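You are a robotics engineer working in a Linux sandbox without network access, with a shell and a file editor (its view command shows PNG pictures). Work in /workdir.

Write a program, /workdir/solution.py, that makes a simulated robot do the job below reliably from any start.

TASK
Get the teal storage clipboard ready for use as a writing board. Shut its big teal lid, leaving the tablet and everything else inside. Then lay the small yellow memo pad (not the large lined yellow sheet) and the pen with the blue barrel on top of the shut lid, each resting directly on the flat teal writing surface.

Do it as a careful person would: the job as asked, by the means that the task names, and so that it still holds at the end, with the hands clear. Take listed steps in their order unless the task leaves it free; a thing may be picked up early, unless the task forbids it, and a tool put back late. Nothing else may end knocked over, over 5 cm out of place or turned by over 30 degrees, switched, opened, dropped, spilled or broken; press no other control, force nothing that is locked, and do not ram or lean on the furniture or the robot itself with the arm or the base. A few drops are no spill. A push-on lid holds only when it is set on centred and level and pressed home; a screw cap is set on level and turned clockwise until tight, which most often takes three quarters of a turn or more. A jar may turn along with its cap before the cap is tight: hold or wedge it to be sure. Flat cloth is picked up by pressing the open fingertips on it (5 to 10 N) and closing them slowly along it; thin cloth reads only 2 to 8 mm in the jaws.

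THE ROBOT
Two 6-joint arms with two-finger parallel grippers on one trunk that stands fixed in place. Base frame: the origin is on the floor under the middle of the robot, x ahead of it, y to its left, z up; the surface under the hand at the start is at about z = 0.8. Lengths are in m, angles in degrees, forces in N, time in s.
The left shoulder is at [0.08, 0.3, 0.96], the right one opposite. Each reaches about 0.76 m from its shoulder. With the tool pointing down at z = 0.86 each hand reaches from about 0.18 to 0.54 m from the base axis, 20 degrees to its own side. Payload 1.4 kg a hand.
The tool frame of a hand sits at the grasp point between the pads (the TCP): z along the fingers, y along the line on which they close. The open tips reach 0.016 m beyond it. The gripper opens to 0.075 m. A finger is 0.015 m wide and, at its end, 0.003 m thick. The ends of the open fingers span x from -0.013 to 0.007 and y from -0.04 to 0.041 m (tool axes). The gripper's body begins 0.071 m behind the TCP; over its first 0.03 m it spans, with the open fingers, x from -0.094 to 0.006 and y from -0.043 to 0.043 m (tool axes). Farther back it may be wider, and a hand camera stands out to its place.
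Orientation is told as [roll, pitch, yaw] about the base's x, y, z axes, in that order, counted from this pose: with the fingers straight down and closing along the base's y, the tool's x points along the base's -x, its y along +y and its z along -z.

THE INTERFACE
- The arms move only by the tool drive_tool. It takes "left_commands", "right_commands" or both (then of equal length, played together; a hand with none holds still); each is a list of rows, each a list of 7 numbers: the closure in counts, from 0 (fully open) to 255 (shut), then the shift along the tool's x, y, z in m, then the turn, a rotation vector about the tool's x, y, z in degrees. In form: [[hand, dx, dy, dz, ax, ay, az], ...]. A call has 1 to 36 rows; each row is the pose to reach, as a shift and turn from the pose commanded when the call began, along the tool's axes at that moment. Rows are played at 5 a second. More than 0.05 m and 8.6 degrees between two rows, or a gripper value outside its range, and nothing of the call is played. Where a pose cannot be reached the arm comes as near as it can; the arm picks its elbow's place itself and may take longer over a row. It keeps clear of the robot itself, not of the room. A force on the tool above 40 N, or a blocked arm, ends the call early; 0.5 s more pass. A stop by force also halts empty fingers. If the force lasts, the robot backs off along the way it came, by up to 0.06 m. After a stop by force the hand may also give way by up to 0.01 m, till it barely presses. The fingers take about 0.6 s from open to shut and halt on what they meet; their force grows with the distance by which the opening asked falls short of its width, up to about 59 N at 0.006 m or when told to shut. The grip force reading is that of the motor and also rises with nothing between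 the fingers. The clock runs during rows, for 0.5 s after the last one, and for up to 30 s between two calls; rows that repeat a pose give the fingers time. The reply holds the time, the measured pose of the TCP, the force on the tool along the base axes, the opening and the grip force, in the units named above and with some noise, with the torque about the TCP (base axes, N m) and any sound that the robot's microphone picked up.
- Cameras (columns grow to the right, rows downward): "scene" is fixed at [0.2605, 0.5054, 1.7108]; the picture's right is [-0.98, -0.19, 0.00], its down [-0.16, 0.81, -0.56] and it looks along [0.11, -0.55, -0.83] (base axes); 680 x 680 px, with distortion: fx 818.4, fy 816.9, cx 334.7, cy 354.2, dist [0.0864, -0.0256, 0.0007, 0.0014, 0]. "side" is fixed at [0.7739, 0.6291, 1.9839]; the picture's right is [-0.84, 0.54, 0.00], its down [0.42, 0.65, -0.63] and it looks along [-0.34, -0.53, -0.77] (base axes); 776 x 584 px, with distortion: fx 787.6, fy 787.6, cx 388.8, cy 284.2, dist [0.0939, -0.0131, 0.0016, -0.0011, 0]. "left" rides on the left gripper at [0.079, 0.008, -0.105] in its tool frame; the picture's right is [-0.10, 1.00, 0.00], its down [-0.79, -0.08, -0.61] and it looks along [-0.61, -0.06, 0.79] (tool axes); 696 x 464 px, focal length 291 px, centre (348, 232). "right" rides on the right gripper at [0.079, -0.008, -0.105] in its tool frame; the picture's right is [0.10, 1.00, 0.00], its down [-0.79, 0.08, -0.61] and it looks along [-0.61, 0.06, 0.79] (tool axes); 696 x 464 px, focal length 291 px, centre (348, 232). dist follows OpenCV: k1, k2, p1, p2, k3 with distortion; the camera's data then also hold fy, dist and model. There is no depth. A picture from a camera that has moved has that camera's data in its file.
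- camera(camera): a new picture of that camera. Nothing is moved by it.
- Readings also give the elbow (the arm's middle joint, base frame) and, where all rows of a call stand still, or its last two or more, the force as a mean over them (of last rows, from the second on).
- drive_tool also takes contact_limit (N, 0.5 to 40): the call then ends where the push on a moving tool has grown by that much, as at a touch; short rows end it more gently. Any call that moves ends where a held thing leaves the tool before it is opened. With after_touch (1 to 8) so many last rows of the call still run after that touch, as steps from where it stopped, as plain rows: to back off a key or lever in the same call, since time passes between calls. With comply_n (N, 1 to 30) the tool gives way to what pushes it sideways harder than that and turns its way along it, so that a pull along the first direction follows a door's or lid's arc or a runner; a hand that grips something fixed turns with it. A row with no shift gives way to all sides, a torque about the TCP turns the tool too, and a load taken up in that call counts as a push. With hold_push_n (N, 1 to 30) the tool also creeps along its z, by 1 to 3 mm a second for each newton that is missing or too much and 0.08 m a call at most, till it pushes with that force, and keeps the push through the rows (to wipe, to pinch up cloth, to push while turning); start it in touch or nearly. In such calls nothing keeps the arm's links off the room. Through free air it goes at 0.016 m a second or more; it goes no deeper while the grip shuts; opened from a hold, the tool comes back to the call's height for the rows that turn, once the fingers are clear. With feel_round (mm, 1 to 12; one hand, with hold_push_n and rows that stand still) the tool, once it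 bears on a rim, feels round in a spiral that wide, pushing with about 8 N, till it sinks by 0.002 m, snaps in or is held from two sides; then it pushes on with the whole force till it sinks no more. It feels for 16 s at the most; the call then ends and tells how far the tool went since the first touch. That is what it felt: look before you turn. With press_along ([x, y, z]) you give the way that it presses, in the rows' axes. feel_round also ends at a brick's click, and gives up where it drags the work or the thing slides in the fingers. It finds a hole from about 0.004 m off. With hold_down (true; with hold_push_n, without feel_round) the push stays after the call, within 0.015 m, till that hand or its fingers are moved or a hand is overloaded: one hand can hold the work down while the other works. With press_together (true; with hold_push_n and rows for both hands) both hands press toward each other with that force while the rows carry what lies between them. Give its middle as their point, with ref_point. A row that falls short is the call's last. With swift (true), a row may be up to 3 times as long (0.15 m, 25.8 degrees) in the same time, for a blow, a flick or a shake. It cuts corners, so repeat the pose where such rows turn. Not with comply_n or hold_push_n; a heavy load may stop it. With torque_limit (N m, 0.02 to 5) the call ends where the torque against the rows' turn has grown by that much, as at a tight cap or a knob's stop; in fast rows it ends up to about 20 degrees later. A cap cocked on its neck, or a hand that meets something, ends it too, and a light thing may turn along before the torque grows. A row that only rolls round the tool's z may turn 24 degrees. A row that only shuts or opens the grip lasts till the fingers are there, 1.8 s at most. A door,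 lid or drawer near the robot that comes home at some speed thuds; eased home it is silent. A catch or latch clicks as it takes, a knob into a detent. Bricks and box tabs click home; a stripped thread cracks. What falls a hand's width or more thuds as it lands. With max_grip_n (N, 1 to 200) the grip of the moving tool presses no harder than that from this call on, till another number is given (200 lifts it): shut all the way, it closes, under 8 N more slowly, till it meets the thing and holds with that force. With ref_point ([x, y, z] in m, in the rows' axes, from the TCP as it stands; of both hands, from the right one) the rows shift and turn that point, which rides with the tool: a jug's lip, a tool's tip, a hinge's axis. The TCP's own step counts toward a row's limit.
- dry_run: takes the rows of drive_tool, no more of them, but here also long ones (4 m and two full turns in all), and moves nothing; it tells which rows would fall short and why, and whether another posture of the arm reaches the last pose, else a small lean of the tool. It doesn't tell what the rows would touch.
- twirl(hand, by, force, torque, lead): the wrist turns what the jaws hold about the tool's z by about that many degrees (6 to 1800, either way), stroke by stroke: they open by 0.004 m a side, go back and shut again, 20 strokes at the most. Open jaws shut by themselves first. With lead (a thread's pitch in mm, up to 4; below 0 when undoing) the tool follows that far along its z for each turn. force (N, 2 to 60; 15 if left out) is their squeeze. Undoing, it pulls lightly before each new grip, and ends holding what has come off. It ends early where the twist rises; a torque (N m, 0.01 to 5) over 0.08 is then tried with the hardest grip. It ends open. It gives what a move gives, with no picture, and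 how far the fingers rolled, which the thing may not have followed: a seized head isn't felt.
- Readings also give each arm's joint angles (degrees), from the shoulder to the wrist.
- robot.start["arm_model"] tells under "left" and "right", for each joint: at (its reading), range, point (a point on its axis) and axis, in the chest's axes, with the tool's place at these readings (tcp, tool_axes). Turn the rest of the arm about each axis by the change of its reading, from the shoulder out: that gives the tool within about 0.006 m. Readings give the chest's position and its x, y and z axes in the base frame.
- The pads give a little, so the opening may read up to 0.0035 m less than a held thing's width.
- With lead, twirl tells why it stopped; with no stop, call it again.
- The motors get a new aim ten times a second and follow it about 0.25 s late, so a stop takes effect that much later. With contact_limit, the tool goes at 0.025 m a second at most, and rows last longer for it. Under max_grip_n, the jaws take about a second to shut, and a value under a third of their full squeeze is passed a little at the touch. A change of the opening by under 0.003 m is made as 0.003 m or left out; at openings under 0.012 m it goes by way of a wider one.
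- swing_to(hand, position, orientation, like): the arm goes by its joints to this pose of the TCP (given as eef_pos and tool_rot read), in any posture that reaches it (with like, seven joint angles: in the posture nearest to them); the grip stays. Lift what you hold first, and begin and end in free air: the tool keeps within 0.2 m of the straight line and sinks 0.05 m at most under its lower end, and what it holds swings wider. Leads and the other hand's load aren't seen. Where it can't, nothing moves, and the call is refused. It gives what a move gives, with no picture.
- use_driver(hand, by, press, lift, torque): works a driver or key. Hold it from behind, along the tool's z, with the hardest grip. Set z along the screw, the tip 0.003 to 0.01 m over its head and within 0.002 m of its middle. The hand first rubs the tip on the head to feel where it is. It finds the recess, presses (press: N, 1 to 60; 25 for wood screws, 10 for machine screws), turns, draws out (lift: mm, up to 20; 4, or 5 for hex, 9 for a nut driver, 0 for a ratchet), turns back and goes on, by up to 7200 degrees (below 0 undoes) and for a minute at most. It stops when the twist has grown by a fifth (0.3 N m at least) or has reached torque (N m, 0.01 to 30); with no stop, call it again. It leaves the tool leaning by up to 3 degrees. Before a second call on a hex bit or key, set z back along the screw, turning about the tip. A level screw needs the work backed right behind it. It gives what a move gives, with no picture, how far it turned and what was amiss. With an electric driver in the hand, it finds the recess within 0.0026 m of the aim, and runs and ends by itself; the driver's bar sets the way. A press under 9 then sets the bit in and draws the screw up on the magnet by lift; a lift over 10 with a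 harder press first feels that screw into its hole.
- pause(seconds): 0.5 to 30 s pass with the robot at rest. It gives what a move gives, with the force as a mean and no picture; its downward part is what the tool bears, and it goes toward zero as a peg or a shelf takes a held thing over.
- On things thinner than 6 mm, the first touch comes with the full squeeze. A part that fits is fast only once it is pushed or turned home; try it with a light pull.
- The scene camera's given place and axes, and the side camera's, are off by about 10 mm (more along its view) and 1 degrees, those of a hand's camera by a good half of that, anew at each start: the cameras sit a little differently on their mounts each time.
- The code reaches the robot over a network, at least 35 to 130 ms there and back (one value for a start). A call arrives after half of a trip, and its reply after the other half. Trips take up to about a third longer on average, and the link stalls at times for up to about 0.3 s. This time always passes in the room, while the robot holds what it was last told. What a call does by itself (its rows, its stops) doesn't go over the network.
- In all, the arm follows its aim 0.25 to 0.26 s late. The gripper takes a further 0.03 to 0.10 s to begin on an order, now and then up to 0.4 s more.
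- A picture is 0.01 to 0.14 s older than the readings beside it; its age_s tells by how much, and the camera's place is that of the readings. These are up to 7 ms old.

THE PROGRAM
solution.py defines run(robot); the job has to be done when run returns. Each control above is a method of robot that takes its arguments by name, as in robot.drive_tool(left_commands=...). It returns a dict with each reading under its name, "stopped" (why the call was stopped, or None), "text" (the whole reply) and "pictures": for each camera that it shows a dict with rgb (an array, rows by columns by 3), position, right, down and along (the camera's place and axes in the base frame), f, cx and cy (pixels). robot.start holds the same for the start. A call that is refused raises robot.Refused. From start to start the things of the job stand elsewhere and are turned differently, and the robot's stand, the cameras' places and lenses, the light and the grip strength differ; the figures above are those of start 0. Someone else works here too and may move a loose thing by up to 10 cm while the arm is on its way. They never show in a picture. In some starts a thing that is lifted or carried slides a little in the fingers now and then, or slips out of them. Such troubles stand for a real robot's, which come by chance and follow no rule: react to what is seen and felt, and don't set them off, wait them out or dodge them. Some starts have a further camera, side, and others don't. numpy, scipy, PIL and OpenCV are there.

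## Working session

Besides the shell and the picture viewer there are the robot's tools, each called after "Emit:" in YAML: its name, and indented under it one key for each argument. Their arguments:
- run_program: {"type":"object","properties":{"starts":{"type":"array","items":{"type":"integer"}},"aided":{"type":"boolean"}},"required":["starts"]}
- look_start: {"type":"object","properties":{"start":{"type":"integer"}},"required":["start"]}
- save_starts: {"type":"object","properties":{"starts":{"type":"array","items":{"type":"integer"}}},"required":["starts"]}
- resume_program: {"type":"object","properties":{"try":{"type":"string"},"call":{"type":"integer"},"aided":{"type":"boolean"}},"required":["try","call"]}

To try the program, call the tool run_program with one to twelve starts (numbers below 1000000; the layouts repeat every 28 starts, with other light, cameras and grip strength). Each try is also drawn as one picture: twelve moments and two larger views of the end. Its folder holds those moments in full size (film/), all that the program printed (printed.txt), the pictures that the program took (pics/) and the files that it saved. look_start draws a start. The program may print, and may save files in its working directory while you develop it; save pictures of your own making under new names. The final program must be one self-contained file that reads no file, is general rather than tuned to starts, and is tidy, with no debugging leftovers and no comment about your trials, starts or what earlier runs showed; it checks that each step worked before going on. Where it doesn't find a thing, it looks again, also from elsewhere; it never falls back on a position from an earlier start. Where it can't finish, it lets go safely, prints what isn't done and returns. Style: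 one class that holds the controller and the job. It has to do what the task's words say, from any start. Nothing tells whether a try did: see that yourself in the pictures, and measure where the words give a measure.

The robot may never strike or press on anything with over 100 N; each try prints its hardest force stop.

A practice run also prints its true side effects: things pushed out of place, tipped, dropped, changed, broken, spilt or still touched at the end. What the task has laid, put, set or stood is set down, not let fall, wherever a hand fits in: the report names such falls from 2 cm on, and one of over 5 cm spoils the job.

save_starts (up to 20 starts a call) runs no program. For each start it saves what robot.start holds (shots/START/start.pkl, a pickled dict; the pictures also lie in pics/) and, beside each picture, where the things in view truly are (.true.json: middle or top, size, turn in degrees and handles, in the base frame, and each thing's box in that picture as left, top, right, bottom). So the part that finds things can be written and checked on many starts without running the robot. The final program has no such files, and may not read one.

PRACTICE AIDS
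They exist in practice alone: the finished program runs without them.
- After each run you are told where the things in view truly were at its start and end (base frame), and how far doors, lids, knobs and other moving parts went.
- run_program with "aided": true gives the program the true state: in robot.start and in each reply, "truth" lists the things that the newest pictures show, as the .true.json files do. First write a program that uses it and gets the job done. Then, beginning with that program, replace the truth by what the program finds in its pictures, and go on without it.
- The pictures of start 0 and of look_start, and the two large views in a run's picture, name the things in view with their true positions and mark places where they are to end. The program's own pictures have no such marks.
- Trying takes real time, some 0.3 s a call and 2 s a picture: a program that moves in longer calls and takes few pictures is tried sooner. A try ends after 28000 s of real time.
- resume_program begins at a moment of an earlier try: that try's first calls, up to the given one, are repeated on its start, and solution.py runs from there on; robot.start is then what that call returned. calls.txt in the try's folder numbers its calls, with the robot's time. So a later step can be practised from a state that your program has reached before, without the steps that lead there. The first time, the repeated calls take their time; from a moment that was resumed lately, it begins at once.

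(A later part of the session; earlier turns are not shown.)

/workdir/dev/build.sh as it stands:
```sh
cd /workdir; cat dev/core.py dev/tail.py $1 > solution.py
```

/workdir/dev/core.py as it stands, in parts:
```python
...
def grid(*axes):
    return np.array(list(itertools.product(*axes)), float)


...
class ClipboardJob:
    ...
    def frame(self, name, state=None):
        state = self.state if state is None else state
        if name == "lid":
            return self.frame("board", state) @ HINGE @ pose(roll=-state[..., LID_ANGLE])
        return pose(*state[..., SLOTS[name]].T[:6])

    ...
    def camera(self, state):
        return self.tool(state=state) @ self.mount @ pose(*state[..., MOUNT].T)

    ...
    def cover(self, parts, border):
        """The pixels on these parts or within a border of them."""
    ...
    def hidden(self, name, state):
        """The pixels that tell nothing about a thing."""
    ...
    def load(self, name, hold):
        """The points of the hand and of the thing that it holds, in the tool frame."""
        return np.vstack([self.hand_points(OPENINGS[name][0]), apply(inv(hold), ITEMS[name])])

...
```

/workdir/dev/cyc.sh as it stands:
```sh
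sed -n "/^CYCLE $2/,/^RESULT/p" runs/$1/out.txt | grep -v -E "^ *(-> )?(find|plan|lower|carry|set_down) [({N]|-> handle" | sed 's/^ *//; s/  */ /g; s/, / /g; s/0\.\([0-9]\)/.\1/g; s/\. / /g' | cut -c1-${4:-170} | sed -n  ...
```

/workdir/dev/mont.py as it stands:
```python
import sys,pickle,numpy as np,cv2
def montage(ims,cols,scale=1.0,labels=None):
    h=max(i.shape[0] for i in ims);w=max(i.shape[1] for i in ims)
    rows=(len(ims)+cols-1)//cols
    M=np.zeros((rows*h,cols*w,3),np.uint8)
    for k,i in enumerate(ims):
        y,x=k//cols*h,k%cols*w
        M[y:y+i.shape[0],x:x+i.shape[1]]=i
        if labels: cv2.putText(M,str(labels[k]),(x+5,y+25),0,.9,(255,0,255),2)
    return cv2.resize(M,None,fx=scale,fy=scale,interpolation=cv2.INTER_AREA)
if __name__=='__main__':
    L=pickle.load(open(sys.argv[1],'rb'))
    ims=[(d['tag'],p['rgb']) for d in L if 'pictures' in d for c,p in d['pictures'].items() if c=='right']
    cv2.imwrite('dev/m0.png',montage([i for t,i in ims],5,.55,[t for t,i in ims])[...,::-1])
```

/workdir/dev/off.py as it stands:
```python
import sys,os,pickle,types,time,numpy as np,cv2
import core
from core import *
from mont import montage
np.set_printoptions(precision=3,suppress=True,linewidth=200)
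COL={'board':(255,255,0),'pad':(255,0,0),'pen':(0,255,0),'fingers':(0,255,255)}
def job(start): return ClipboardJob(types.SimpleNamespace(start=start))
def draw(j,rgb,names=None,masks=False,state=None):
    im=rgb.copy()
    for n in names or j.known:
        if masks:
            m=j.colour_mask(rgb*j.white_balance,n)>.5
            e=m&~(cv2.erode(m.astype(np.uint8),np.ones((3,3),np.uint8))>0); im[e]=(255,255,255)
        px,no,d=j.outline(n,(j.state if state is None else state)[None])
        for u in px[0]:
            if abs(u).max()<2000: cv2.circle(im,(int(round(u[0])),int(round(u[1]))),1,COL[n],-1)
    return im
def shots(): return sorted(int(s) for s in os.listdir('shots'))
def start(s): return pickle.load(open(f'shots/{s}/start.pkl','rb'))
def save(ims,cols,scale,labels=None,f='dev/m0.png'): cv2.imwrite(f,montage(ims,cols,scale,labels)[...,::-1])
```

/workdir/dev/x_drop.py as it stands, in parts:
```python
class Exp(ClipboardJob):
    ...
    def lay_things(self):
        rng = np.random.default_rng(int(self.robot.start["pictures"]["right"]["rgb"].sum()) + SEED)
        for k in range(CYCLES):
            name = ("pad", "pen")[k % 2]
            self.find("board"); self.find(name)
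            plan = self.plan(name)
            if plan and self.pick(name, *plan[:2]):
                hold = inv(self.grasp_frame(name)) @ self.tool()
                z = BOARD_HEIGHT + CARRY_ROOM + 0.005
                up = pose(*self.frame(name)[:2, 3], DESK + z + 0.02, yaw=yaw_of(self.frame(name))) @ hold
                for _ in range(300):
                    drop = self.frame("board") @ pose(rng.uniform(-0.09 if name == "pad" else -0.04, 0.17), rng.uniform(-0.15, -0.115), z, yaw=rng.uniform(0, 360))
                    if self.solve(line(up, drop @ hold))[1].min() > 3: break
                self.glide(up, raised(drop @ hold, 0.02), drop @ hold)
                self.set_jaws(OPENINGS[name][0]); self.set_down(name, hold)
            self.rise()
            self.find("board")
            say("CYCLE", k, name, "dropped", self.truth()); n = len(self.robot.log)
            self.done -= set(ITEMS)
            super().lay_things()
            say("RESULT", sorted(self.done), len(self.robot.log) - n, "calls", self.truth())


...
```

```bash
cd /workdir && sed -n 540,732p dev/core.py
```

```text
        for slack in (16, 12, 8, 5, 3, 2, 1, 1, 1):
            pixels, normals, depths = self.outline(name, state + nudges)
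            if len(depths) < 10:
                return (prior, cov), 0, 0
            mask = np.where(self.hidden(name, state), np.float32("nan"), colour)
            in_view = np.isfinite(sample(mask, pixels[:1])[0])
            if in_view.sum() < 10:
                return (prior, cov), 0, 0
            tolerance = slack * np.hypot(0.8, SHAPE_ERROR[name] * self.lens["f"] / depths)
            misses = edge_offsets(mask, pixels[0], normals) / tolerance
            used = in_view & np.isfinite(misses)
            misses = misses[used]
            slopes = (((pixels[1:] - pixels[0]) * normals).sum(-1) / tolerance / step)[:, used]
            # Neighbouring points err alike, so a whole outline counts as twenty measurements.
            weighted = slopes * (20 / len(depths) / (1 + (misses / 2) ** 2) ** 2)
            total = information + weighted @ slopes.T
            state = state + np.linalg.solve(total, weighted @ misses + information @ (prior - state))
        surprise = (state - prior) @ information @ (state - prior)
        match = np.sum(1 / (1 + (misses / 2.5) ** 4)) / in_view.sum() - surprise / 200
        return (state, inv(total)), in_view.mean(), match

    def pen_frame(self, frame, masks):
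        """The pen's frame, turned end for end if its dark grip shows beyond the other end."""
        dark = np.where(self.hidden("pen", self.state), np.float32("nan"), masks["fingers"])
        frames = frame @ pose([0, 2 * BARREL[:, 0].mean()], yaw=[0, 180])
        views = inv(self.camera(self.state)) @ frames
        left, middle, right = (sample(dark, self.project(apply(views, PEN_GRIP + (0, aside, 0))))
                               for aside in (-0.013, 0, 0.013))
        contrast = np.nan_to_num(middle - (left + right) / 2, nan=0.3).mean(1)
        return frames[np.argmax(contrast + (0.1, 0))]

    def flat_guesses(self, name, masks, rests):
        """Frames in which a patch of the mask is the thing, lying flat at one of some heights."""
        mask = masks[name] * ~self.hidden(name, self.state)
        for z in DESK + np.array(rests) + ITEMS[name][:, 2].max():
            for x, y, yaw in self.blobs(name, mask, self.lens, self.camera(self.state), z):
                frame = pose(x, y, z, yaw=yaw)
                if name == "pen":
                    yield self.pen_frame(frame @ pose(-BARREL[:, 0].mean()), masks)
                else:
                    yield from frame @ pose(yaw=[0, 180])

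    def leaning_guesses(self, name, masks):
        """Frames in which the thing slopes from the lid's edge to the desk or lies on the other."""
        board, solid = self.frame("board"), ITEMS[name]
        for frame in self.flat_guesses(name, masks, [0.6 * BOARD_HEIGHT]):
            overhang = self.overhang(apply(frame, solid))
            x, y, *_, yaw = values_of(inv(board) @ frame)
            if overhang.min() > 0.005:
                yield raised(frame, -0.01)
            elif overhang.max() > 0.02:
                slope = BOARD_HEIGHT / overhang.max()
                outward = np.sign((x, y)) * (np.abs((x, y)) > TRAY.max(0)[:2] - 0.01)
                pitch, roll = np.degrees(np.arctan(slope)) * outward * (1, -1)
                z = BOARD_HEIGHT - slope * overhang.mean() + solid[:, 2].max()
                yield board @ pose(x, y, z, roll, pitch) @ pose(yaw=yaw)

    def board_guesses(self, masks):
        """Beliefs for those poses of a coarse grid that best cover the teal and the tablet."""
        camera, around = self.camera(self.state), np.arange(-0.4, 0.41, 0.04)
        blobs = self.blobs("board", masks["board"], self.lens, camera, DESK + 0.1)
        if not blobs:
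            return []
        places = blobs[0][0] + around, blobs[0][1] + around, [DESK], [0], [0]
        guesses = [] if "lid" in self.done else [grid(*places, range(-180, 180, 15), [95])]
        if "board" in self.known:
            # Shut, it looks alike from both ends, so only turns near the last one are tried.
            yaws = values_of(self.frame("board"))[5] + np.arange(-30, 31, 15)
            guesses.append(grid(*places, yaws, [0]))
        guesses = np.vstack(guesses)
        gain = 2 * masks["board"] + 1.5 * masks["tablet"] - 1
        gain = np.where(self.hidden("desk", self.state), 0, gain)[::8, ::8]
        face = grid((-0.14, 0.18), (-0.245, 0), [0])[[0, 1, 3, 2]]
        hinges = inv(camera) @ pose(*guesses.T[:6]) @ HINGE
        frames = np.stack([hinges, hinges @ pose(roll=-guesses[:, 6])], 1)
        scores = []
        for faces in np.round(self.project(apply(frames, face)) / 8).astype(np.int32):
            canvas = np.zeros(gain.shape, np.uint8)
            for corners in faces:
                cv2.fillConvexPoly(canvas, np.clip(corners, -500, 500), 1)
            scores.append(gain[canvas > 0].sum())
        return [self.belief(SLOTS["board"], guess, FLAT_SPREAD + (1 + guess[6] / 10,))
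                for guess in guesses[np.argsort(scores)[-4:]]]

    def variants(self, name, masks):
        """The present belief, and one with the lid fallen or the pad or the pen the other way."""
        twin = self.state.copy()
        if name == "pen":
            frame = self.grasp_frame(name)
            if np.allclose(self.pen_frame(frame, masks), frame):
                twin[SLOTS[name]] += (0, 0, 0, 180, 0, 0)
                return [(self.state, self.cov), (twin, self.cov)]
            return []
        if name == "pad":
            twin[SLOTS[name]] = values_of(self.frame(name) @ pose(yaw=180))
            return [(self.state, self.cov), (twin, self.cov)]
        return [(self.state, self.cov)] + [self.belief(LID_SLOT, 1, [2])] * int(self.lid_is_up())

    def hypotheses(self, name, masks):
        """Groups of beliefs, the likeliest first: (bonus, least share in view, beliefs)."""
        def beliefs(frames, spread):
            return [self.belief(SLOTS[name], values_of(frame), spread) for frame in frames]

        if name == "fingers":
            yield 0, 0.3, [(self.state, self.cov)]
        elif name in self.known:
            yield 0.12, 0.2 if name == "board" else 0.3, self.variants(name, masks)
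        if name == "board":
            yield 0, 0.36, self.board_guesses(masks)
        elif name in ITEMS:
            yield 0, 0.6, beliefs(self.flat_guesses(name, masks, (0, BOARD_HEIGHT)), FLAT_SPREAD)
            yield -0.1, 0.6, beliefs(self.leaning_guesses(name, masks), LEANING_SPREAD)

    def locate(self, name, masks):
        """Adopt the belief about a thing that fits a picture best. True if one fits well."""
        best, top = None, 0.7
        for bonus, least_share, beliefs in self.hypotheses(name, masks):
            for guess in beliefs:
                belief, share, match = self.fit(name, masks[name], *guess)
                possible = name not in ITEMS or self.can_rest(name, belief[0])
                if possible and share > least_share and match + bonus > top:
                    best, top = belief, match + bonus
            if top > 0.92:
                break
        if best:
            self.state, self.cov = best
            self.known.add(name)
        return bool(best)

    def study(self, picture, names):
        """Take in a picture of the hand camera. Gives the names of the things seen in it."""
        rgb = picture["rgb"] * self.white_balance
        masks = {name: self.colour_mask(rgb, name) for name in COLOURS}
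        if "fingers" not in self.known:
            self.locate("fingers", masks)
        seen = {name for name in names if self.locate(name, masks)}
        self.assume(PLAY, 0, PLAY_SPREAD)
        return seen

    def look(self):
        """The small things count only once the lid is shut and the camera's errors are known."""
        names = ("board", *ITEMS) if "lid" in self.done else ["board"]
        return self.study(self.robot.camera(camera="right")["pictures"]["right"], names)

    def is_still_there(self, name, tolerance):
        before = self.frame(name)
        if name not in self.look():
            return False
        change = inv(before) @ self.frame(name)
        return norm(change[:3, 3]) < tolerance and abs(change[0, 0]) > np.cos(np.radians(10))

    def viewpoint(self, target, distances, used):
        """A pose from which the camera sees the target's points, away from the places used."""
        middle = target.mean(0)
        lean, side, heading, aside, distance = grid(
            range(-15, 61, 15), range(-20, 41, 20), range(-100, 101, 25), (-0.3, 0, 0.3), distances
        ).T
        frames = pose(*middle, side, -lean, self.bearing(middle)) @ pose(yaw=heading) @ DOWN
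        mount = inv(self.tool()) @ self.camera(self.state)
        sighted = apply(mount, distance[:, None] * (np.outer(aside, (1, 0, 0)) + (0, -0.35, 0.92)))
        frames = frames @ pose(*-sighted.T)

        cameras = frames @ mount
        clear = (~self.hidden("desk", self.state)).astype(np.float32)
        shown = np.nan_to_num(sample(clear, self.project(apply(inv(cameras), target)))).mean(1)
        points = apply(frames, self.hand_points(FULL_GAP))
        safe = (self.clearance(points) > 0.05) & (points[..., 2].min(1) > DESK + 0.09)
        safe &= box_distance(points, target).min(1) > 0.04
        safe &= points[..., 0].min(1) > self.pivots[0, 0] + 0.12
        swing = norm(self.solve(frames)[0] - (self.joints() + self.home) / 2, axis=1)
        steepness = (cameras[:, 2, 3] - middle[2]) / distance
        cost = self.strain(frames) + swing / 100 - 8 * shown - 4 * steepness
        cost[~safe] = np.inf
        for place in used:
            cost += 60 * np.maximum(0, 0.15 - norm(cameras[:, :3, 3] - place, axis=1))
        return frames[np.argmin(cost)] if np.isfinite(cost.min()) else None

    def places_to_search(self, name):
        """Where it was last, where the fixed cameras show its colour, then all over the desk."""
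        if name in self.known:
            yield from [None] * 2
        for camera in [key for key in ("scene", "side") if key in self.robot.start["pictures"]]:
            picture = self.robot.camera(camera=camera)["pictures"][camera]
            mask = self.colour_mask(picture["rgb"], name)
            level = DESK + (0.1 if name == "board" else 0.01)
            for x, y, _ in self.blobs(name, mask, picture, self.given_camera(picture), level)[:2]:
                yield x, y
        for bearing, distance in grid((0, 30, -20, 55), (0.45, 0.3, 0.6)):
            yield apply(pose(*self.pivots[0], yaw=bearing), np.array([(distance, 0, 0)]))[0, :2]

    def find(self, name, afresh=False):
        """Look from place to place till the thing is seen. Gives all that the last look showed."""
        used = [self.camera(self.state)[:3, 3]] if afresh else []
```

```bash
cd /workdir && grep -n "yaw_of" dev/core.py dev/tail.py dev/x_drop.py; sed -i 's/yaw_of(self.frame(name))/values_of(self.frame(name))[5]/' dev/x_drop.py && sh dev/build.sh dev/x_drop.py && python3 -m pyflakes solution.py 2>&1 | head; python3 -c "import ast;ast.parse(open('solution.py').read())"; ls runs | tail -5
```

```text
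dev/x_drop.py:22:                up = pose(*self.frame(name)[:2, 3], DESK + z + 0.02, yaw=yaw_of(self.frame(name))) @ hold
python3.13: No module named pyflakes
010_start38
010_start40
010_start41
011_start58
011_start65
```

Emit:
run_program:
  starts: [58,65]
  aided: true

```text
start 58: the program ran to its end; ended at 3998 s after 2268 calls; force stops 1, the hardest at 40 N; side effects: memo pad was let fall 2 cm into its place; picture: runs/012_start58/film.png
truly, at the start (base frame, m): teal clipboard lid middle [0.449, 0.182, 0.941], turned to 91.0 degrees (shut 0.0, open 110.0); memo pad middle [0.474, -0.157, 0.804], turned -12.0 degrees; teal clipboard writing board top [0.435, 0.184, 0.941], turned 89.0 degrees; blue ballpoint pen middle [0.555, -0.27, 0.805], turned 33.0 degrees; blue pen button middle [0.497, -0.309, 0.805], slid to -0.0 (shut 0.0, open 0.005); visit form middle [0.445, -0.442, 0.8], its own corners [[0.309, -0.329, 0.8], [0.302, -0.545, 0.801], [0.581, -0.555, 0.8], [0.588, -0.339, 0.8]], 100% lying open; teal clipboard clip middle [0.571, 0.185, 0.941], turned to -0.0 degrees (shut 0.0, open 50.0); teal clipboard latch middle [0.425, 0.171, 1.063], turned to -0.0 degrees (shut 0.0, open 30.0); teal storage clipboard middle [0.421, 0.048, 0.814], turned -91.0 degrees; tablet middle [0.47, 0.048, 0.81], turned -90.0 degrees; tablet volume-down key middle [0.507, -0.044, 0.812], slid to -0.0 (shut 0.0, open 0.001); teal clipboard pen flap middle [0.258, 0.05, 0.825], turned to -0.0 degrees (shut 0.0, open 91.0); tablet volume-up key middle [0.529, -0.044, 0.812], slid to -0.0 (shut 0.0, open 0.001); black ballpoint pen middle [0.27, 0.039, 0.808], turned -90.0 degrees; memo pad middle [0.313, -0.009, 0.807], turned -91.0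 degrees; tablet power key middle [0.567, -0.044, 0.812], slid to -0.0 (shut 0.0, open 0.001)
truly, at the end (base frame, m): teal clipboard lid middle [0.446, 0.047, 0.826], turned to -0.0 degrees (shut 0.0, open 110.0); memo pad middle [0.506, -0.107, 0.822], turned -71.0 degrees; teal clipboard writing board top [0.433, 0.047, 0.828], turned -91.0 degrees; blue ballpoint pen middle [0.374, 0.039, 0.833], turned -65.0 degrees; visit form middle [0.445, -0.442, 0.8], its own corners [[0.309, -0.329, 0.8], [0.302, -0.545, 0.801], [0.581, -0.555, 0.8], [0.588, -0.339, 0.8]], 100% lying open; lab request pad middle [0.425, 0.615, 0.805], turned -84.0 degrees; teal clipboard latch middle [0.421, -0.075, 0.812], turned to -0.0 degrees (shut 0.0, open 30.0); blue pen button middle [0.344, 0.102, 0.833], slid to -0.0 (shut 0.0, open 0.005); teal clipboard pen flap middle [0.258, 0.051, 0.825], turned to -0.0 degrees (shut 0.0, open 91.0); teal storage clipboard middle [0.421, 0.048, 0.814], turned -91.0 degrees; black ballpoint pen middle [0.27, 0.04, 0.808], turned -90.0 degrees; pen pot middle [0.715, 0.52, 0.849], turned -90.0 degrees; touch stylus middle [0.251, 0.029, 0.807], turned 88.0 degrees; rubber stamp middle [0.63, 0.685, 0.839], turned -82.0 degrees; screen cloth middle [0.392, 0.79, 0.801], its own corners [[0.312, 0.865, 0.801], [0.319, 0.72, 0.801], [0.464, 0.72, 0.801], [0.457, 0.864, 0.801]], 100% lying open; teal clipboard clip middle [0.568, 0.045, 0.831], turned to -0.0 degrees (shut 0.0, open 50.0)
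truly, parts that move: teal clipboard lid turns from 0 (shut) to 110 (open) degrees: 91 at the start, -0 to 91 on the way, -0 at the end; blue pen button slides from 0 (shut) to 5 (open) mm: -0 at the start, -0 to -0 on the way, -0 at the end; teal clipboard clip turns from 0 (shut) to 50 (open) degrees: -0 at the start, -0 to -0 on the way, -0 at the end; teal clipboard latch turns from 0 (shut) to 30 (open) degrees: -0 at the start, -0 to 9.4 on the way, -0 at the end; tablet volume-down key slides from 0 (shut) to 1 (open) mm: -0 at the start, -0 to -0 on the way, -0 at the end; teal clipboard pen flap turns from 0 (shut) to 91 (open) degrees: -0 at the start, -0 to -0 on the way, -0 at the end; tablet volume-up key slides from 0 (shut) to 1 (open) mm: -0 at the start, -0 to -0 on the way, -0 at the end; tablet power key slides from 0 (shut) to 1 (open) mm: -0 at the start, -0 to -0 on the way, -0 at the end
Not done: laying the memo pad on the lid

start 65: the program ran to its end; ended at 847 s after 515 calls; force stops 0; side effects: none; picture: runs/012_start65/film.png
truly, at the start (base frame, m): teal clipboard lid middle [0.399, 0.132, 0.941], turned to 91.0 degrees (shut 0.0, open 110.0); memo pad middle [0.434, -0.267, 0.804], turned -74.0 degrees; teal clipboard writing board top [0.385, 0.134, 0.941], turned 89.0 degrees; blue ballpoint pen middle [0.618, -0.349, 0.805], turned -85.0 degrees; visit form middle [0.395, -0.492, 0.8], its own corners [[0.259, -0.379, 0.8], [0.252, -0.595, 0.801], [0.531, -0.605, 0.8], [0.538, -0.389, 0.8]], 100% lying open; teal clipboard clip middle [0.521, 0.135, 0.941], turned to -0.0 degrees (shut 0.0, open 50.0); tablet volume-down key middle [0.457, -0.094, 0.812], slid to -0.0 (shut 0.0, open 0.001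); blue pen button middle [0.612, -0.279, 0.805], slid to -0.0 (shut 0.0, open 0.005); tablet volume-up key middle [0.479, -0.094, 0.812], slid to -0.0 (shut 0.0, open 0.001); tablet power key middle [0.517, -0.094, 0.812], slid to -0.0 (shut 0.0, open 0.001); teal clipboard latch middle [0.375, 0.121, 1.063], turned to -0.0 degrees (shut 0.0, open 30.0); lab request pad middle [0.375, 0.565, 0.805], turned -84.0 degrees; memo pad middle [0.263, -0.059, 0.807], turned -91.0 degrees; tablet middle [0.42, -0.002, 0.81], turned -90.0 degrees; teal storage clipboard middle [0.371, -0.002, 0.814], turned -91.0 degrees; pen pot middle [0.665, 0.47, 0.849], turned -90.0 degrees
truly, at the end (base frame, m): teal clipboard lid middle [0.397, -0.003, 0.826], turned to -0.0 degrees (shut 0.0, open 110.0); memo pad middle [0.302, -0.007, 0.832], turned -84.0 degrees; teal clipboard writing board top [0.383, -0.002, 0.828], turned -91.0 degrees; blue ballpoint pen middle [0.398, -0.003, 0.833], turned 118.0 degrees; lab request pad middle [0.375, 0.565, 0.805], turned -84.0 degrees; teal clipboard latch middle [0.371, -0.124, 0.812], turned to -0.0 degrees (shut 0.0, open 30.0); visit form middle [0.395, -0.492, 0.8], its own corners [[0.259, -0.379, 0.8], [0.252, -0.595, 0.801], [0.531, -0.605, 0.8], [0.538, -0.389, 0.8]], 100% lying open; blue pen button middle [0.431, -0.064, 0.833], slid to -0.0 (shut 0.0, open 0.005); pen pot middle [0.665, 0.47, 0.849], turned -90.0 degrees; memo pad middle [0.263, -0.059, 0.807], turned -91.0 degrees; rubber stamp middle [0.58, 0.635, 0.839], turned -82.0 degrees; teal storage clipboard middle [0.372, -0.002, 0.814], turned -91.0 degrees; teal clipboard clip middle [0.519, -0.005, 0.831], turned to -0.0 degrees (shut 0.0, open 50.0); touch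 stylus middle [0.202, -0.021, 0.807], turned 88.0 degrees; black pen button middle [0.22, 0.059, 0.808], slid to -0.0 (shut 0.0, open 0.005); black ballpoint pen middle [0.221, -0.01, 0.808], turned -90.0 degrees
truly, parts that move: teal clipboard lid turns from 0 (shut) to 110 (open) degrees: 91 at the start, -0 to 91 on the way, -0 at the end; teal clipboard clip turns from 0 (shut) to 50 (open) degrees: -0 at the start, -0 to -0 on the way, -0 at the end; tablet volume-down key slides from 0 (shut) to 1 (open) mm: -0 at the start, -0 to -0 on the way, -0 at the end; blue pen button slides from 0 (shut) to 5 (open) mm: -0 at the start, -0 to -0 on the way, -0 at the end; tablet volume-up key slides from 0 (shut) to 1 (open) mm: -0 at the start, -0 to -0 on the way, -0 at the end; tablet power key slides from 0 (shut) to 1 (open) mm: -0 at the start, -0 to -0 on the way, -0 at the end; teal clipboard latch turns from 0 (shut) to 30 (open) degrees: -0 at the start, -0 to 8.8 on the way, -0 at the end; teal clipboard pen flap turns from 0 (shut) to 91 (open) degrees: -0 at the start, -0 to -0 on the way, -0 at the end
The clipboard is ready.
```

```bash
cd /workdir && for r in 012_start58 012_start65; do echo $r; grep -E "CYCLE|RESULT|Trace|Error" runs/$r/out.txt | sed 's/, / /g; s/0\.\([0-9]\)/.\1/g' | cut -c1-170; done; grep -n -B3 -A6 "stay (" runs/012_start58/out.txt | cut -c1-260 | head -30
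```

```text
012_start58
CYCLE 0 pad dropped {'pad': ([.506 -.106 .822] -71.0 19) 'pen': ([.555 -.27 .805] 33.0 0)}
RESULT ['lid' 'pen'] 333 calls {'pad': ([.506 -.106 .822] -71.0 19) 'pen': ([.371 .044 .833] -71.0 0)}
CYCLE 1 pen dropped {'pad': ([.506 -.106 .822] -71.0 19) 'pen': ([.384 -.146 .805] -3.0 149)}
RESULT ['lid' 'pen'] 262 calls {'pad': ([.506 -.106 .822] -71.0 19) 'pen': ([.393 .019 .833] -45.0 149)}
CYCLE 2 pad dropped {'pad': ([.506 -.106 .822] -71.0 19) 'pen': ([.393 .019 .833] -45.0 149)}
RESULT ['lid' 'pen'] 232 calls {'pad': ([.506 -.106 .822] -71.0 19) 'pen': ([.393 .019 .833] -45.0 149)}
CYCLE 3 pen dropped {'pad': ([.506 -.106 .822] -71.0 19) 'pen': ([.396 -.174 .805] -43.0 149)}
RESULT ['lid' 'pen'] 248 calls {'pad': ([.506 -.106 .822] -71.0 19) 'pen': ([.39 .035 .833] -56.0 149)}
CYCLE 4 pad dropped {'pad': ([.506 -.106 .822] -71.0 19) 'pen': ([.39 .035 .833] -56.0 149)}
RESULT ['lid' 'pen'] 242 calls {'pad': ([.506 -.106 .822] -71.0 19) 'pen': ([.39 .035 .833] -56.0 149)}
CYCLE 5 pen dropped {'pad': ([.506 -.106 .822] -71.0 19) 'pen': ([.414 -.119 .818] -61.0 138)}
RESULT ['lid' 'pen'] 255 calls {'pad': ([.506 -.107 .822] -71.0 19) 'pen': ([.4 .022 .833] -46.0 144)}
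CYCLE 6 pad dropped {'pad': ([.506 -.107 .822] -71.0 19) 'pen': ([.4 .022 .833] -46.0 144)}
RESULT ['lid' 'pen'] 232 calls {'pad': ([.506 -.107 .822] -71.0 19) 'pen': ([.4 .022 .833] -46.0 144)}
CYCLE 7 pen dropped {'pad': ([.506 -.107 .822] -71.0 19) 'pen': ([.329 -.136 .805] -36.0 31)}
RESULT ['lid' 'pen'] 264 calls {'pad': ([.506 -.107 .822] -71.0 19) 'pen': ([.374 .039 .833] -65.0 0)}
012_start65
CYCLE 0 pad dropped {'pad': ([.47 -.21 .804] -74.0 0) 'pen': ([.618 -.349 .805] -85.0 0)}
RESULT ['lid' 'pad' 'pen'] 79 calls {'pad': ([.329 -.043 .832] -79.0 0) 'pen': ([.429 -.01 .833] -56.0 31)}
CYCLE 1 pen dropped {'pad': ([.329 -.043 .832] -79.0 0) 'pen': ([.361 -.207 .806] -7.0 108)}
RESULT ['lid' 'pad' 'pen'] 58 calls {'pad': ([.321 -.03 .832] -86.0 0) 'pen': ([.401 -.002 .834] 113.0 108)}
CYCLE 2 pad dropped {'pad': ([.327 -.16 .804] 18.0 0) 'pen': ([.401 -.002 .834] 113.0 108)}
RESULT ['lid' 'pad' 'pen'] 26 calls {'pad': ([.304 -.003 .832] -9.0 0) 'pen': ([.401 -.002 .834] 113.0 108)}
CYCLE 3 pen dropped {'pad': ([.304 -.003 .832] -9.0 0) 'pen': ([.446 -.194 .805] -158.0 0)}
RESULT ['lid' 'pad' 'pen'] 28 calls {'pad': ([.304 -.003 .832] -9.0 0) 'pen': ([.385 -.009 .833] -98.0 0)}
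CYCLE 4 pad dropped {'pad': ([.378 -.152 .823] 133.0 20) 'pen': ([.385 -.009 .833] -98.0 0)}
RESULT ['lid' 'pad' 'pen'] 25 calls {'pad': ([.3 -.006 .832] -91.0 0) 'pen': ([.385 -.009 .833] -98.0 0)}
CYCLE 5 pen dropped {'pad': ([.3 -.006 .832] -91.0 0) 'pen': ([.344 -.165 .819] -6.0 137)}
RESULT ['lid' 'pad' 'pen'] 25 calls {'pad': ([.3 -.006 .832] -91.0 0) 'pen': ([.401 -.009 .833] -59.0 149)}
CYCLE 6 pad dropped {'pad': ([.526 -.152 .823] -77.0 23) 'pen': ([.401 -.009 .833] -59.0 149)}
RESULT ['lid' 'pad' 'pen'] 55 calls {'pad': ([.301 -.007 .832] -84.0 0) 'pen': ([.401 -.009 .833] -59.0 149)}
CYCLE 7 pen dropped {'pad': ([.302 -.007 .832] -84.0 0) 'pen': ([.492 -.179 .805] 148.0 31)}
RESULT ['lid' 'pad' 'pen'] 28 calls {'pad': ([.302 -.007 .832] -84.0 0) 'pen': ([.398 -.003 .833] 118.0 31)}
31-  #20 d 3 <[ 0.421 -0.054  0.847] [ 0. -6. 34.]> low 0.8304 F [1.1, 0.7, 4.2] gap 0.0006  
32-  #21 d 3 <[ 0.421 -0.054  0.844] [-0. -6. 34.]> low 0.8283 F [1.8, 1.0, 7.4] gap 0.0006  ['heard: click']
33-  #22 d 3 <[ 0.42  -0.055  0.844] [ 0. -6. 34.]> low 0.8274 F [0.7, -0.2, 0.7] gap 0.0006 stopped in row 2 (right hand): the force on the tool passed its limit at 40 N (the readings are from after the stop); the commanded pose is now the measured one ['stop
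34:  stay ()
35-    #23 s 0 <[ 0.42  -0.055  0.844] [-0. -6. 34.]> low 0.8275 F [0.1, 0.5, 0.0] gap 0.0006  ['stops so far: 1, the hardest at 40 N']
36-  -> stay None 0.0s
37-  touch (<[ 0.42  -0.054  0.844] [ 0. -5. 34.]>)
38-    #24 d 4 <[ 0.419 -0.055  0.868] [-0. -4. 34.]> low 0.8519 F [1.8, 0.7, -2.7] gap 0.0006  ['stops so far: 1, the hardest at 40 N']
39-    #25 d 10 <[ 0.423 -0.053  0.843] [-0. -6. 34.]> low 0.8271 F [1.1, 0.4, 2.1] gap 0.0006  ['stops so far: 1, the hardest at 40 N']
40-  -> touch 0.8432 0.0s
```

```bash
cd /workdir && sed -n 18,48p runs/012_start58/out.txt | cut -c1-330; echo; sed -n 22,42p runs/011_start58/out.txt | cut -c1-200
```

```text
-> ease_lid_down None 0.3s
find (board)
  #13 d 15 <[ 0.377 -0.236  1.118] [-22. -40.  78.]> low 1.0923 F [0.3, 0.7, -2.3] gap 0.0751  
  #14 look board [0.42, 0.047, 0.8, 0.0, 0.0, -0.5, 1.0] | bo 0.55/0.98
-> find {'board'} 0.5s
press_latch ()
  #15 d 12 <[ 0.418 -0.055  0.904] [ 0. -5. 35.]> low 0.8876 F [-1.7, -2.2, -0.4] gap 0.0751  
  #16 d 3 <[ 0.42  -0.054  0.904] [ 0. -5. 34.]> low 0.8875 F [-0.2, -1.4, -0.2] gap 0.0006  
  #17 d 4 <[ 0.421 -0.055  0.879] [ 0. -6. 34.]> low 0.8625 F [-3.6, -2.0, 1.3] gap 0.0006  
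  touch (<[ 0.42  -0.054  0.844] [ 0. -5. 34.]>)
    #18 d 2 <[ 0.421 -0.054  0.879] [ 0. -6. 34.]> low 0.8625 F [-0.8, -0.3, 0.7] gap 0.0006  
    #19 d 10 <[ 0.421 -0.054  0.847] [ 0. -6. 34.]> low 0.8312 F [1.1, 1.0, 3.7] gap 0.0006  
  -> touch 0.8474 0.0s
  #20 d 3 <[ 0.421 -0.054  0.847] [ 0. -6. 34.]> low 0.8304 F [1.1, 0.7, 4.2] gap 0.0006  
  #21 d 3 <[ 0.421 -0.054  0.844] [-0. -6. 34.]> low 0.8283 F [1.8, 1.0, 7.4] gap 0.0006  ['heard: click']
  #22 d 3 <[ 0.42  -0.055  0.844] [ 0. -6. 34.]> low 0.8274 F [0.7, -0.2, 0.7] gap 0.0006 stopped in row 2 (right hand): the force on the tool passed its limit at 40 N (the readings are from after the stop); the commanded pose is now the measured one ['stops so far: 1, the hardest at 40 N', 'stopped in row 2 (right hand): the fo
  stay ()
    #23 s 0 <[ 0.42  -0.055  0.844] [-0. -6. 34.]> low 0.8275 F [0.1, 0.5, 0.0] gap 0.0006  ['stops so far: 1, the hardest at 40 N']
  -> stay None 0.0s
  touch (<[ 0.42  -0.054  0.844] [ 0. -5. 34.]>)
    #24 d 4 <[ 0.419 -0.055  0.868] [-0. -4. 34.]> low 0.8519 F [1.8, 0.7, -2.7] gap 0.0006  ['stops so far: 1, the hardest at 40 N']
    #25 d 10 <[ 0.423 -0.053  0.843] [-0. -6. 34.]> low 0.8271 F [1.1, 0.4, 2.1] gap 0.0006  ['stops so far: 1, the hardest at 40 N']
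  -> touch 0.8432 0.0s
  #26 d 7 <[ 0.421 -0.054  0.894] [-0. -5. 34.]> low 0.8783 F [-2.2, -1.7, -2.5] gap 0.0006  ['stops so far: 1, the hardest at 40 N']
-> press_latch True 0.1s
find (board)
  #27 d 12 <[ 0.376 -0.238  1.124] [-23. -39.  78.]> low 1.0976 F [0.3, 1.0, 2.7] gap 0.0745  ['stops so far: 1, the hardest at 40 N']
  #28 look board [0.42, 0.047, 0.8, 0.1, 0.0, -0.5, -0.0] | bo 0.55/0.96
-> find {'board'} 0.6s
find (pad)
  #30 d 9 <[ 0.499 -0.097  1.003] [-34.   9.  87.]> low 0.9687 F [-8.0, -7.5, -4.0] gap 0.0745  ['stops so far: 1, the hardest at 40 N']

-> find {'board'} 0.5s
press_latch ()
  #15 d 12 <[ 0.417 -0.055  0.905] [ 0. -5. 35.]> low 0.8894 F [-7.4, -5.9, -2.9] gap 0.0  
  touch (<[ 0.419 -0.054  0.844] [-0. -5. 34.]>)
    #16 d 4 <[ 0.419 -0.053  0.88 ] [ 0. -6. 35.]> low 0.8642 F [1.5, -0.2, 1.8] gap 0.0  
    #17 d 10 <[ 0.42  -0.053  0.847] [ 0. -6. 35.]> low 0.8306 F [0.8, 1.4, 3.7] gap 0.0  
  -> touch 0.8468 0.0s
  #18 d 3 <[ 0.419 -0.053  0.845] [ 0. -6. 35.]> low 0.8289 F [4.0, 2.3, 5.6] gap 0.0  ['heard: click']
  #19 d 3 <[ 0.42  -0.053  0.842] [ 0. -6. 35.]> low 0.8262 F [3.1, 1.5, 9.0] gap 0.0  
  #20 d 3 <[ 0.42  -0.053  0.842] [ 0. -6. 35.]> low 0.8255 F [2.0, 0.5, 10.6] gap 0.0  
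  #21 d 3 <[ 0.42  -0.053  0.842] [ 0. -6. 35.]> low 0.8254 F [3.6, 2.6, 13.6] gap 0.0  
  #22 d 3 <[ 0.42  -0.053  0.841] [ 0. -6. 35.]> low 0.8250 F [2.4, 1.3, 16.6] gap 0.0  
  touch (<[ 0.419 -0.054  0.844] [-0. -5. 34.]>)
    #23 d 8 <[ 0.417 -0.055  0.868] [ 0. -4. 35.]> low 0.8522 F [-0.6, -1.9, -1.8] gap 0.0  
    #24 d 10 <[ 0.421 -0.052  0.843] [ 0. -6. 35.]> low 0.8272 F [-0.4, 0.1, 2.2] gap 0.0  
  -> touch 0.8434 0.0s
  #25 d 7 <[ 0.42  -0.054  0.894] [ 0. -4. 35.]> low 0.8783 F [-1.4, -0.1, -4.3] gap 0.0  
-> press_latch True 0.1s
find (board)
  #26 d 12 <[ 0.376 -0.239  1.123] [-23. -40.  79.]> low 1.0963 F [1.3, 2.3, 0.7] gap 0.0748  
  #27 look board [0.419, 0.047, 0.8, 0.0, 0.0, -0.6, -0.0] | bo 0.55/0.97
```

```bash
cd /workdir && sh dev/cyc.sh 012_start58 0 1,50 | sed "s/\['stops.*//"
```

```text
CYCLE 0 pad dropped {'pad': ([.506 -.106 .822] -71.0 19) 'pen': ([.555 -.27 .805] 33.0 0)}
#49 d 2 <[ .374 -.242 1.123] [-22 -39 78.]> low 1.0965 F [2.7 1.5 2.4] gap .0748 
#50 look board [.418 .045 .8 .0 .1 -1.4 -.0] | bo .55/.86 pa .90/.16
#51 d 10 <[ .475 -.087 1.039] [-29 5 123.]> low 1.0060 F [-6.7 -5.8 -4.5] gap .0748 
#52 look board [.419 .045 .8 .0 .1 -1.4 -.0] | bo .55/.85 pa 1.00/.27
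#53 d 7 <[ .388 -.08 .928] [-21 14 95.]> low .9005 F [1.1 .1 2.3] gap .0748 
#54 look board [.418 .045 .8 .0 .1 -1.5 -.0] | bo .26/.75 pa 1.00/.19
#56 d 20 <[ .368 -.589 .994] [-33 9 18.]> low .9594 F [.7 .5 -1.0] gap .0748 
#57 look | pa 1.00/.44
#58 d 16 <[ .525 -.188 .982] [-14 -26 52.]> low .9584 F [-6.2 -1.5 -2.9] gap .0748 
#59 look board [.419 .045 .8 .0 .1 -1.5 -.0] | bo .43/.79 pa 1.00/.25
#61 d 9 <[ .466 -.395 .977] [ -0 -15 0.]> low .9606 F [-4.5 2.2 -3.6] gap .0748 
#62 look pad [.507 -.106 .82 8.0 14.8 -72.5] pen [.553 -.272 .805 .0 -.0 33.8] | pa .71/.97 pe 1.00/.95
handle (pad)
pick (pad <[ .506 -.109 .831] [ -8 -15 108.]> .0750)
#63 d 17 <[ .505 -.111 .895] [ -8 -15 107.]> low .8738 F [-3.3 -.1 .8] gap .0748 
#64 d 3 <[ .505 -.111 .895] [ -8 -15 107.]> low .8738 F [-2.5 -.3 .3] gap .0748 
#65 look board [.42 .045 .8 .1 .2 -1.6 -.0] | bo .45/.81 pa 1.00/.25
-> pick False .4s
#66 d 7 <[ .504 -.112 .959] [ -9 -15 107.]> low .9368 F [-7.3 -2.8 -2.6] gap .0748 
#67 d 10 <[ .374 -.241 1.121] [-23 -39 79.]> low 1.0949 F [.9 .4 2.1] gap .0748 
#68 look board [.42 .045 .8 .1 .2 -1.6 -.0] | bo .55/.86 pa .71/.21
#69 d 10 <[ .502 -.089 1.022] [-29 5 121.]> low .9892 F [-6.2 -4.4 -3.4] gap .0748 
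#70 look board [.42 .045 .8 .1 .2 -1.6 -.0] | bo .53/.83 pa 1.00/.20
#71 d 7 <[ .38 -.087 .963] [-21 14 93.]> low .9354 F [1.0 .2 2.1] gap .0748 
#72 look board [.42 .045 .8 .1 .2 -1.6 -.0] | bo .25/.76 pa 1.00/.22
#74 d 19 <[ .369 -.59 .995] [-34 10 18.]> low .9606 F [-.9 1.2 -.5] gap .0748 
#75 look | pa .62/.42
#76 d 17 <[ .441 -.157 .964] [ 1 -24 76.]> low .9471 F [-1.3 -.2 -1.1] gap .0748 
#77 look board [.42 .045 .8 .1 .2 -1.6 -.0] | bo .46/.82 pa 1.00/.33
#79 d 9 <[ .489 -.355 .992] [-23 -18 54.]> low .9628 F [3.1 -.1 2.1] gap .0748 
#80 look board [.42 .045 .8 .1 .2 -1.6 -.0] pad [.509 -.105 .82 7.5 15.6 -72.5] pen [.553 -.273 .805 .0 .0 33.7] | bo .23/.88 pa .80/.92 pe 1.00/.93
handle (pad)
pick (pad <[ .509 -.108 .831] [ -7 -16 107.]> .0750)
#81 d 11 <[ .509 -.111 .895] [ -8 -15 107.]> low .8741 F [-11.8 -3.5 -2.6] gap .0748 
#82 d 3 <[ .509 -.11 .896] [ -8 -16 107.]> low .8749 F [-6.8 -1.4 -.7] gap .0748 
#83 look board [.42 .045 .8 .1 .3 -1.7 -.0] | bo .47/.82 pa 1.00/.34
-> pick False .4s
#84 d 7 <[ .51 -.111 .96 ] [ -8 -15 107.]> low .9380 F [-7.1 -3.1 -2.3] gap .0748 
#85 d 10 <[ .377 -.241 1.119] [-23 -39 79.]> low 1.0919 F [1.1 .5 2.2] gap .0748 
#86 look board [.42 .045 .8 .1 .3 -1.7 -.0] | bo .54/.85 pa .73/.20
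#87 d 10 <[ .502 -.089 1.022] [-29 5 122.]> low .9893 F [-4.3 -3.4 -2.8] gap .0748 
#88 look board [.42 .045 .8 .1 .3 -1.7 -.0] | bo .52/.83 pa 1.00/.24
#89 d 7 <[ .381 -.087 .963] [-21 14 93.]> low .9348 F [-.8 -3.6 .3] gap .0748 
#90 look board [.42 .045 .8 .1 .3 -1.7 -.0] | bo .25/.76 pa 1.00/.37
#92 d 20 <[ .368 -.593 .996] [-34 9 18.]> low .9614 F [3.3 -2.3 .9] gap .0748 
#93 look | pa 1.00/.54 pe .34/.27
#94 d 17 <[ .44 -.157 .962] [ 1 -24 76.]> low .9455 F [-3.5 -.8 -1.7] gap .0748 
#95 look board [.42 .045 .8 .1 .3 -1.7 -.0] | bo .46/.83 pa 1.00/.34
#97 d 8 <[ .502 -.317 1.002] [-28 -7 77.]> low .9687 F [4.4 .8 2.6] gap .0748 
```

```bash
cd /workdir && cat dev/show.py; python3 dev/show.py 012_start58 '[50,52,54,59,62,65]'
```

```text
from off import *
ims=[];lab=[]
for run,want in zip(sys.argv[1::2],sys.argv[2::2]):
    L=pickle.load(open(f'runs/{run}/log.pkl','rb'));j=job(L[0][2]);want=eval(want)
    for i,(n,kw,rep,x) in enumerate(L):
        if x and i in want:
            j.state,j.known,j.reading,seen=x;ims.append(draw(j,rep['pictures']['right']['rgb'],names=j.known-{'fingers'}));lab.append('%d %s'%(i,' '.join(sorted(seen))))
save(ims,min(len(ims),3) if len(ims)!=4 else 2,.8 if len(ims)>4 else 1,lab)
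```

View /workdir/dev/m0.png

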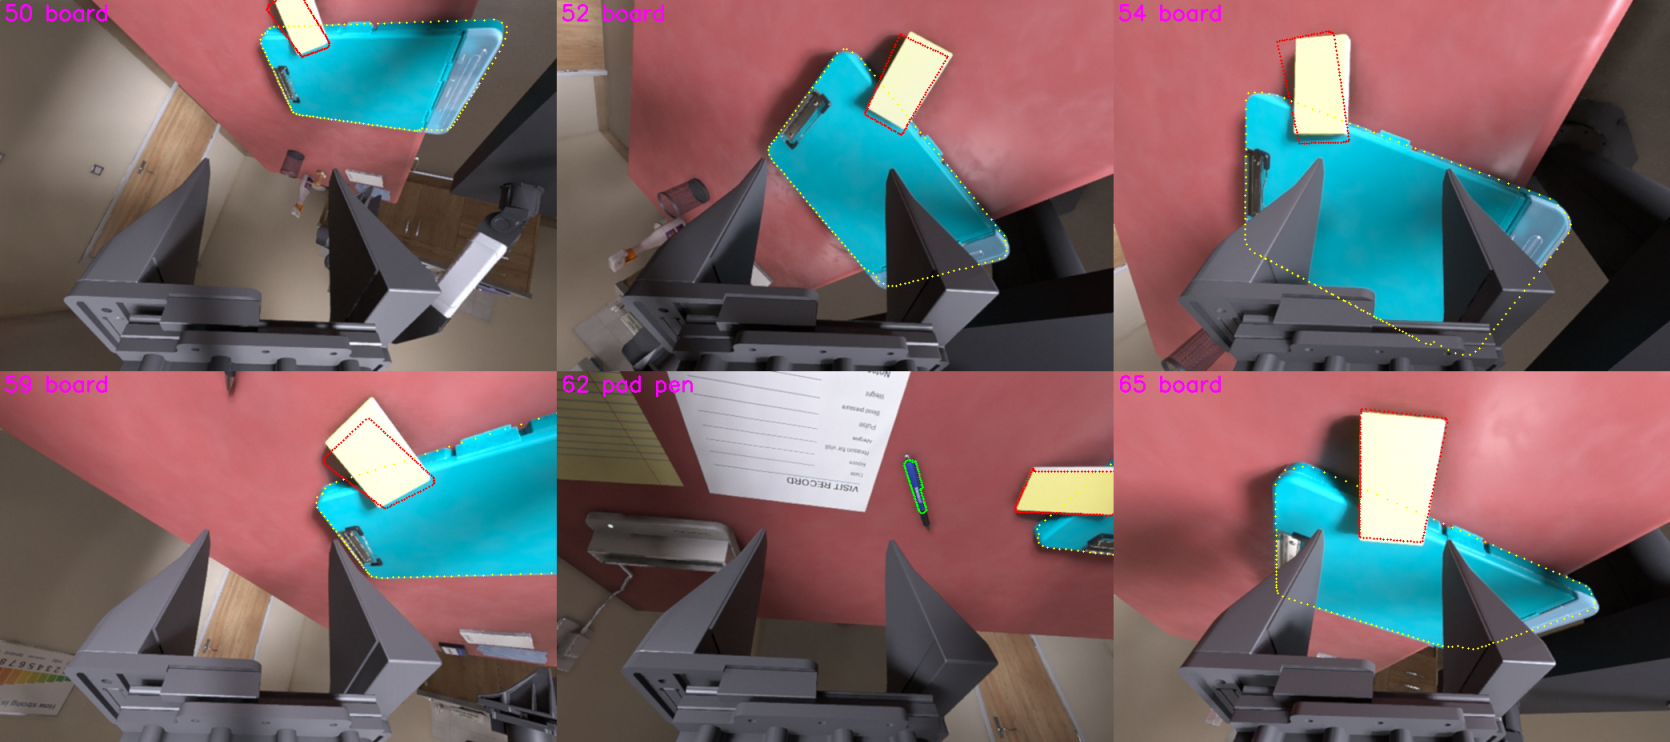

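```bash
cd /workdir && cat dev/off.py && cat > dev/t10.py <<'E'
from off import *
import glob
rows=[]
for d in sorted(glob.glob('runs/0*')):
    try: L=pickle.load(open(d+'/log.pkl','rb'))
    except Exception: continue
    if not isinstance(L,list) or len(L[0])!=4: continue
    try: j=job(L[0][2])
    except Exception: continue
    v=[]
    for i,(n,kw,rep,x) in enumerate(L[:130]):
        if x and len(x[0])==40 and 'pad' in x[1] and ('pad' in x[3] or d.endswith('012_start58') and i in (50,52,54,59,65)):
            j.state,j.known,j.reading,seen=x
            rgb=rep['pictures']['right']['rgb']
            m=j.cover([(inv(j.camera(j.state))@j.frame('pad'),grid((-.03,.03),(-.015,.015),[.0045]))],0)&~j.hidden('pad',j.state)
            if m.sum()<50: continue
            c=np.median(rgb[m],0); h=cv2.cvtColor((c*j.white_balance/255+.08).astype(np.float32)[None,None],cv2.COLOR_RGB2HSV)[0,0]
            v.append((i,*c,*h))
    if v:
        v=np.array(v); k=v[:,5].argmin()
        print(d[5:],'wb',j.white_balance.round(2),'palest',v[k,:4].astype(int),v[k,4:].round(2),'sat max %.2f hue %.0f-%.0f'%(v[:,5].max(),v[:,4].min(),v[:,4].max()))
E
python3 dev/t10.py
```

```text
import sys,os,pickle,types,time,numpy as np,cv2
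import core
from core import *
from mont import montage
np.set_printoptions(precision=3,suppress=True,linewidth=200)
COL={'board':(255,255,0),'pad':(255,0,0),'pen':(0,255,0),'fingers':(0,255,255)}
def job(start): return ClipboardJob(types.SimpleNamespace(start=start))
def draw(j,rgb,names=None,masks=False,state=None):
    im=rgb.copy()
    for n in names or j.known:
        if masks:
            m=j.colour_mask(rgb*j.white_balance,n)>.5
            e=m&~(cv2.erode(m.astype(np.uint8),np.ones((3,3),np.uint8))>0); im[e]=(255,255,255)
        px,no,d=j.outline(n,(j.state if state is None else state)[None])
        for u in px[0]:
            if abs(u).max()<2000: cv2.circle(im,(int(round(u[0])),int(round(u[1]))),1,COL[n],-1)
    return im
def shots(): return sorted(int(s) for s in os.listdir('shots'))
def start(s): return pickle.load(open(f'shots/{s}/start.pkl','rb'))
def save(ims,cols,scale,labels=None,f='dev/m0.png'): cv2.imwrite(f,montage(ims,cols,scale,labels)[...,::-1])
007_start0 wb [1.09 1.07 0.99] palest [  4 203 194 109] [52.66  0.47  0.94] sat max 0.52 hue 47-53
008_start1 wb [0.79 0.77 0.7 ] palest [ 31 255 254 158] [57.2   0.41  0.87] sat max 0.44 hue 53-57
008_start3 wb [1.46 1.48 1.36] palest [ 64 181 164  94] [50.99  0.48  1.11] sat max 0.49 hue 51-53
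008_start4 wb [1.02 1.07 1.02] palest [  0 194 174  96] [52.43  0.46  0.86] sat max 0.50 hue 49-53
008_start5 wb [0.86 0.8  0.72] palest [ 22 255 255 168] [51.7   0.41  0.94] sat max 0.48 hue 47-53
008_start8 wb [1.07 1.09 1.02] palest [ 24 204 191 110] [54.58  0.45  0.94] sat max 0.48 hue 52-56
008_start9 wb [1.37 1.28 1.08] palest [ 26 210 209 137] [50.51  0.45  1.21] sat max 0.52 hue 47-51
009_start4 wb [1.02 1.07 1.02] palest [  0 194 174  96] [52.43  0.46  0.86] sat max 0.47 hue 52-52
009_start5 wb [0.86 0.8  0.72] palest [ 15 246 247 158] [52.45  0.42  0.91] sat max 0.46 hue 51-52
009_start9 wb [1.37 1.28 1.08] palest [  0 174 171 103] [50.06  0.49  1.02] sat max 0.49 hue 50-50
010_start30 wb [0.9  0.93 0.91] palest [ 53 199 178  98] [50.29  0.45  0.78] sat max 0.46 hue 50-53
010_start34 wb [1.3  1.17 1.02] palest [ 33 174 177 106] [49.84  0.48  0.97] sat max 0.52 hue 47-50
010_start35 wb [1.02 1.   0.92] palest [ 30 212 200 118] [51.11  0.45  0.93] sat max 0.50 hue 47-52
010_start38 wb [0.86 0.87 0.82] palest [ 34 255 254 161] [61.26  0.37  0.95] sat max 0.45 hue 54-61
010_start40 wb [1.34 1.31 1.11] palest [ 30 135 115  65] [43.05  0.54  0.79] sat max 0.57 hue 43-45
010_start41 wb [1.07 1.1  1.06] palest [ 30 208 189 104] [51.38  0.47  0.96] sat max 0.49 hue 49-52
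011_start58 wb [0.84 0.84 0.76] palest [ 67 255 254 185] [60.28  0.31  0.92] sat max 0.47 hue 50-62
011_start65 wb [1.03 1.07 1.05] palest [ 53 255 244 149] [57.87  0.38  1.11] sat max 0.46 hue 52-59
012_start58 wb [0.84 0.84 0.76] palest [ 59 255 255 232] [61.89  0.16  0.92] sat max 0.39 hue 57-63
012_start65 wb [1.03 1.07 1.05] palest [ 72 255 255 174] [65.4   0.3   1.15] sat max 0.47 hue 51-65
```

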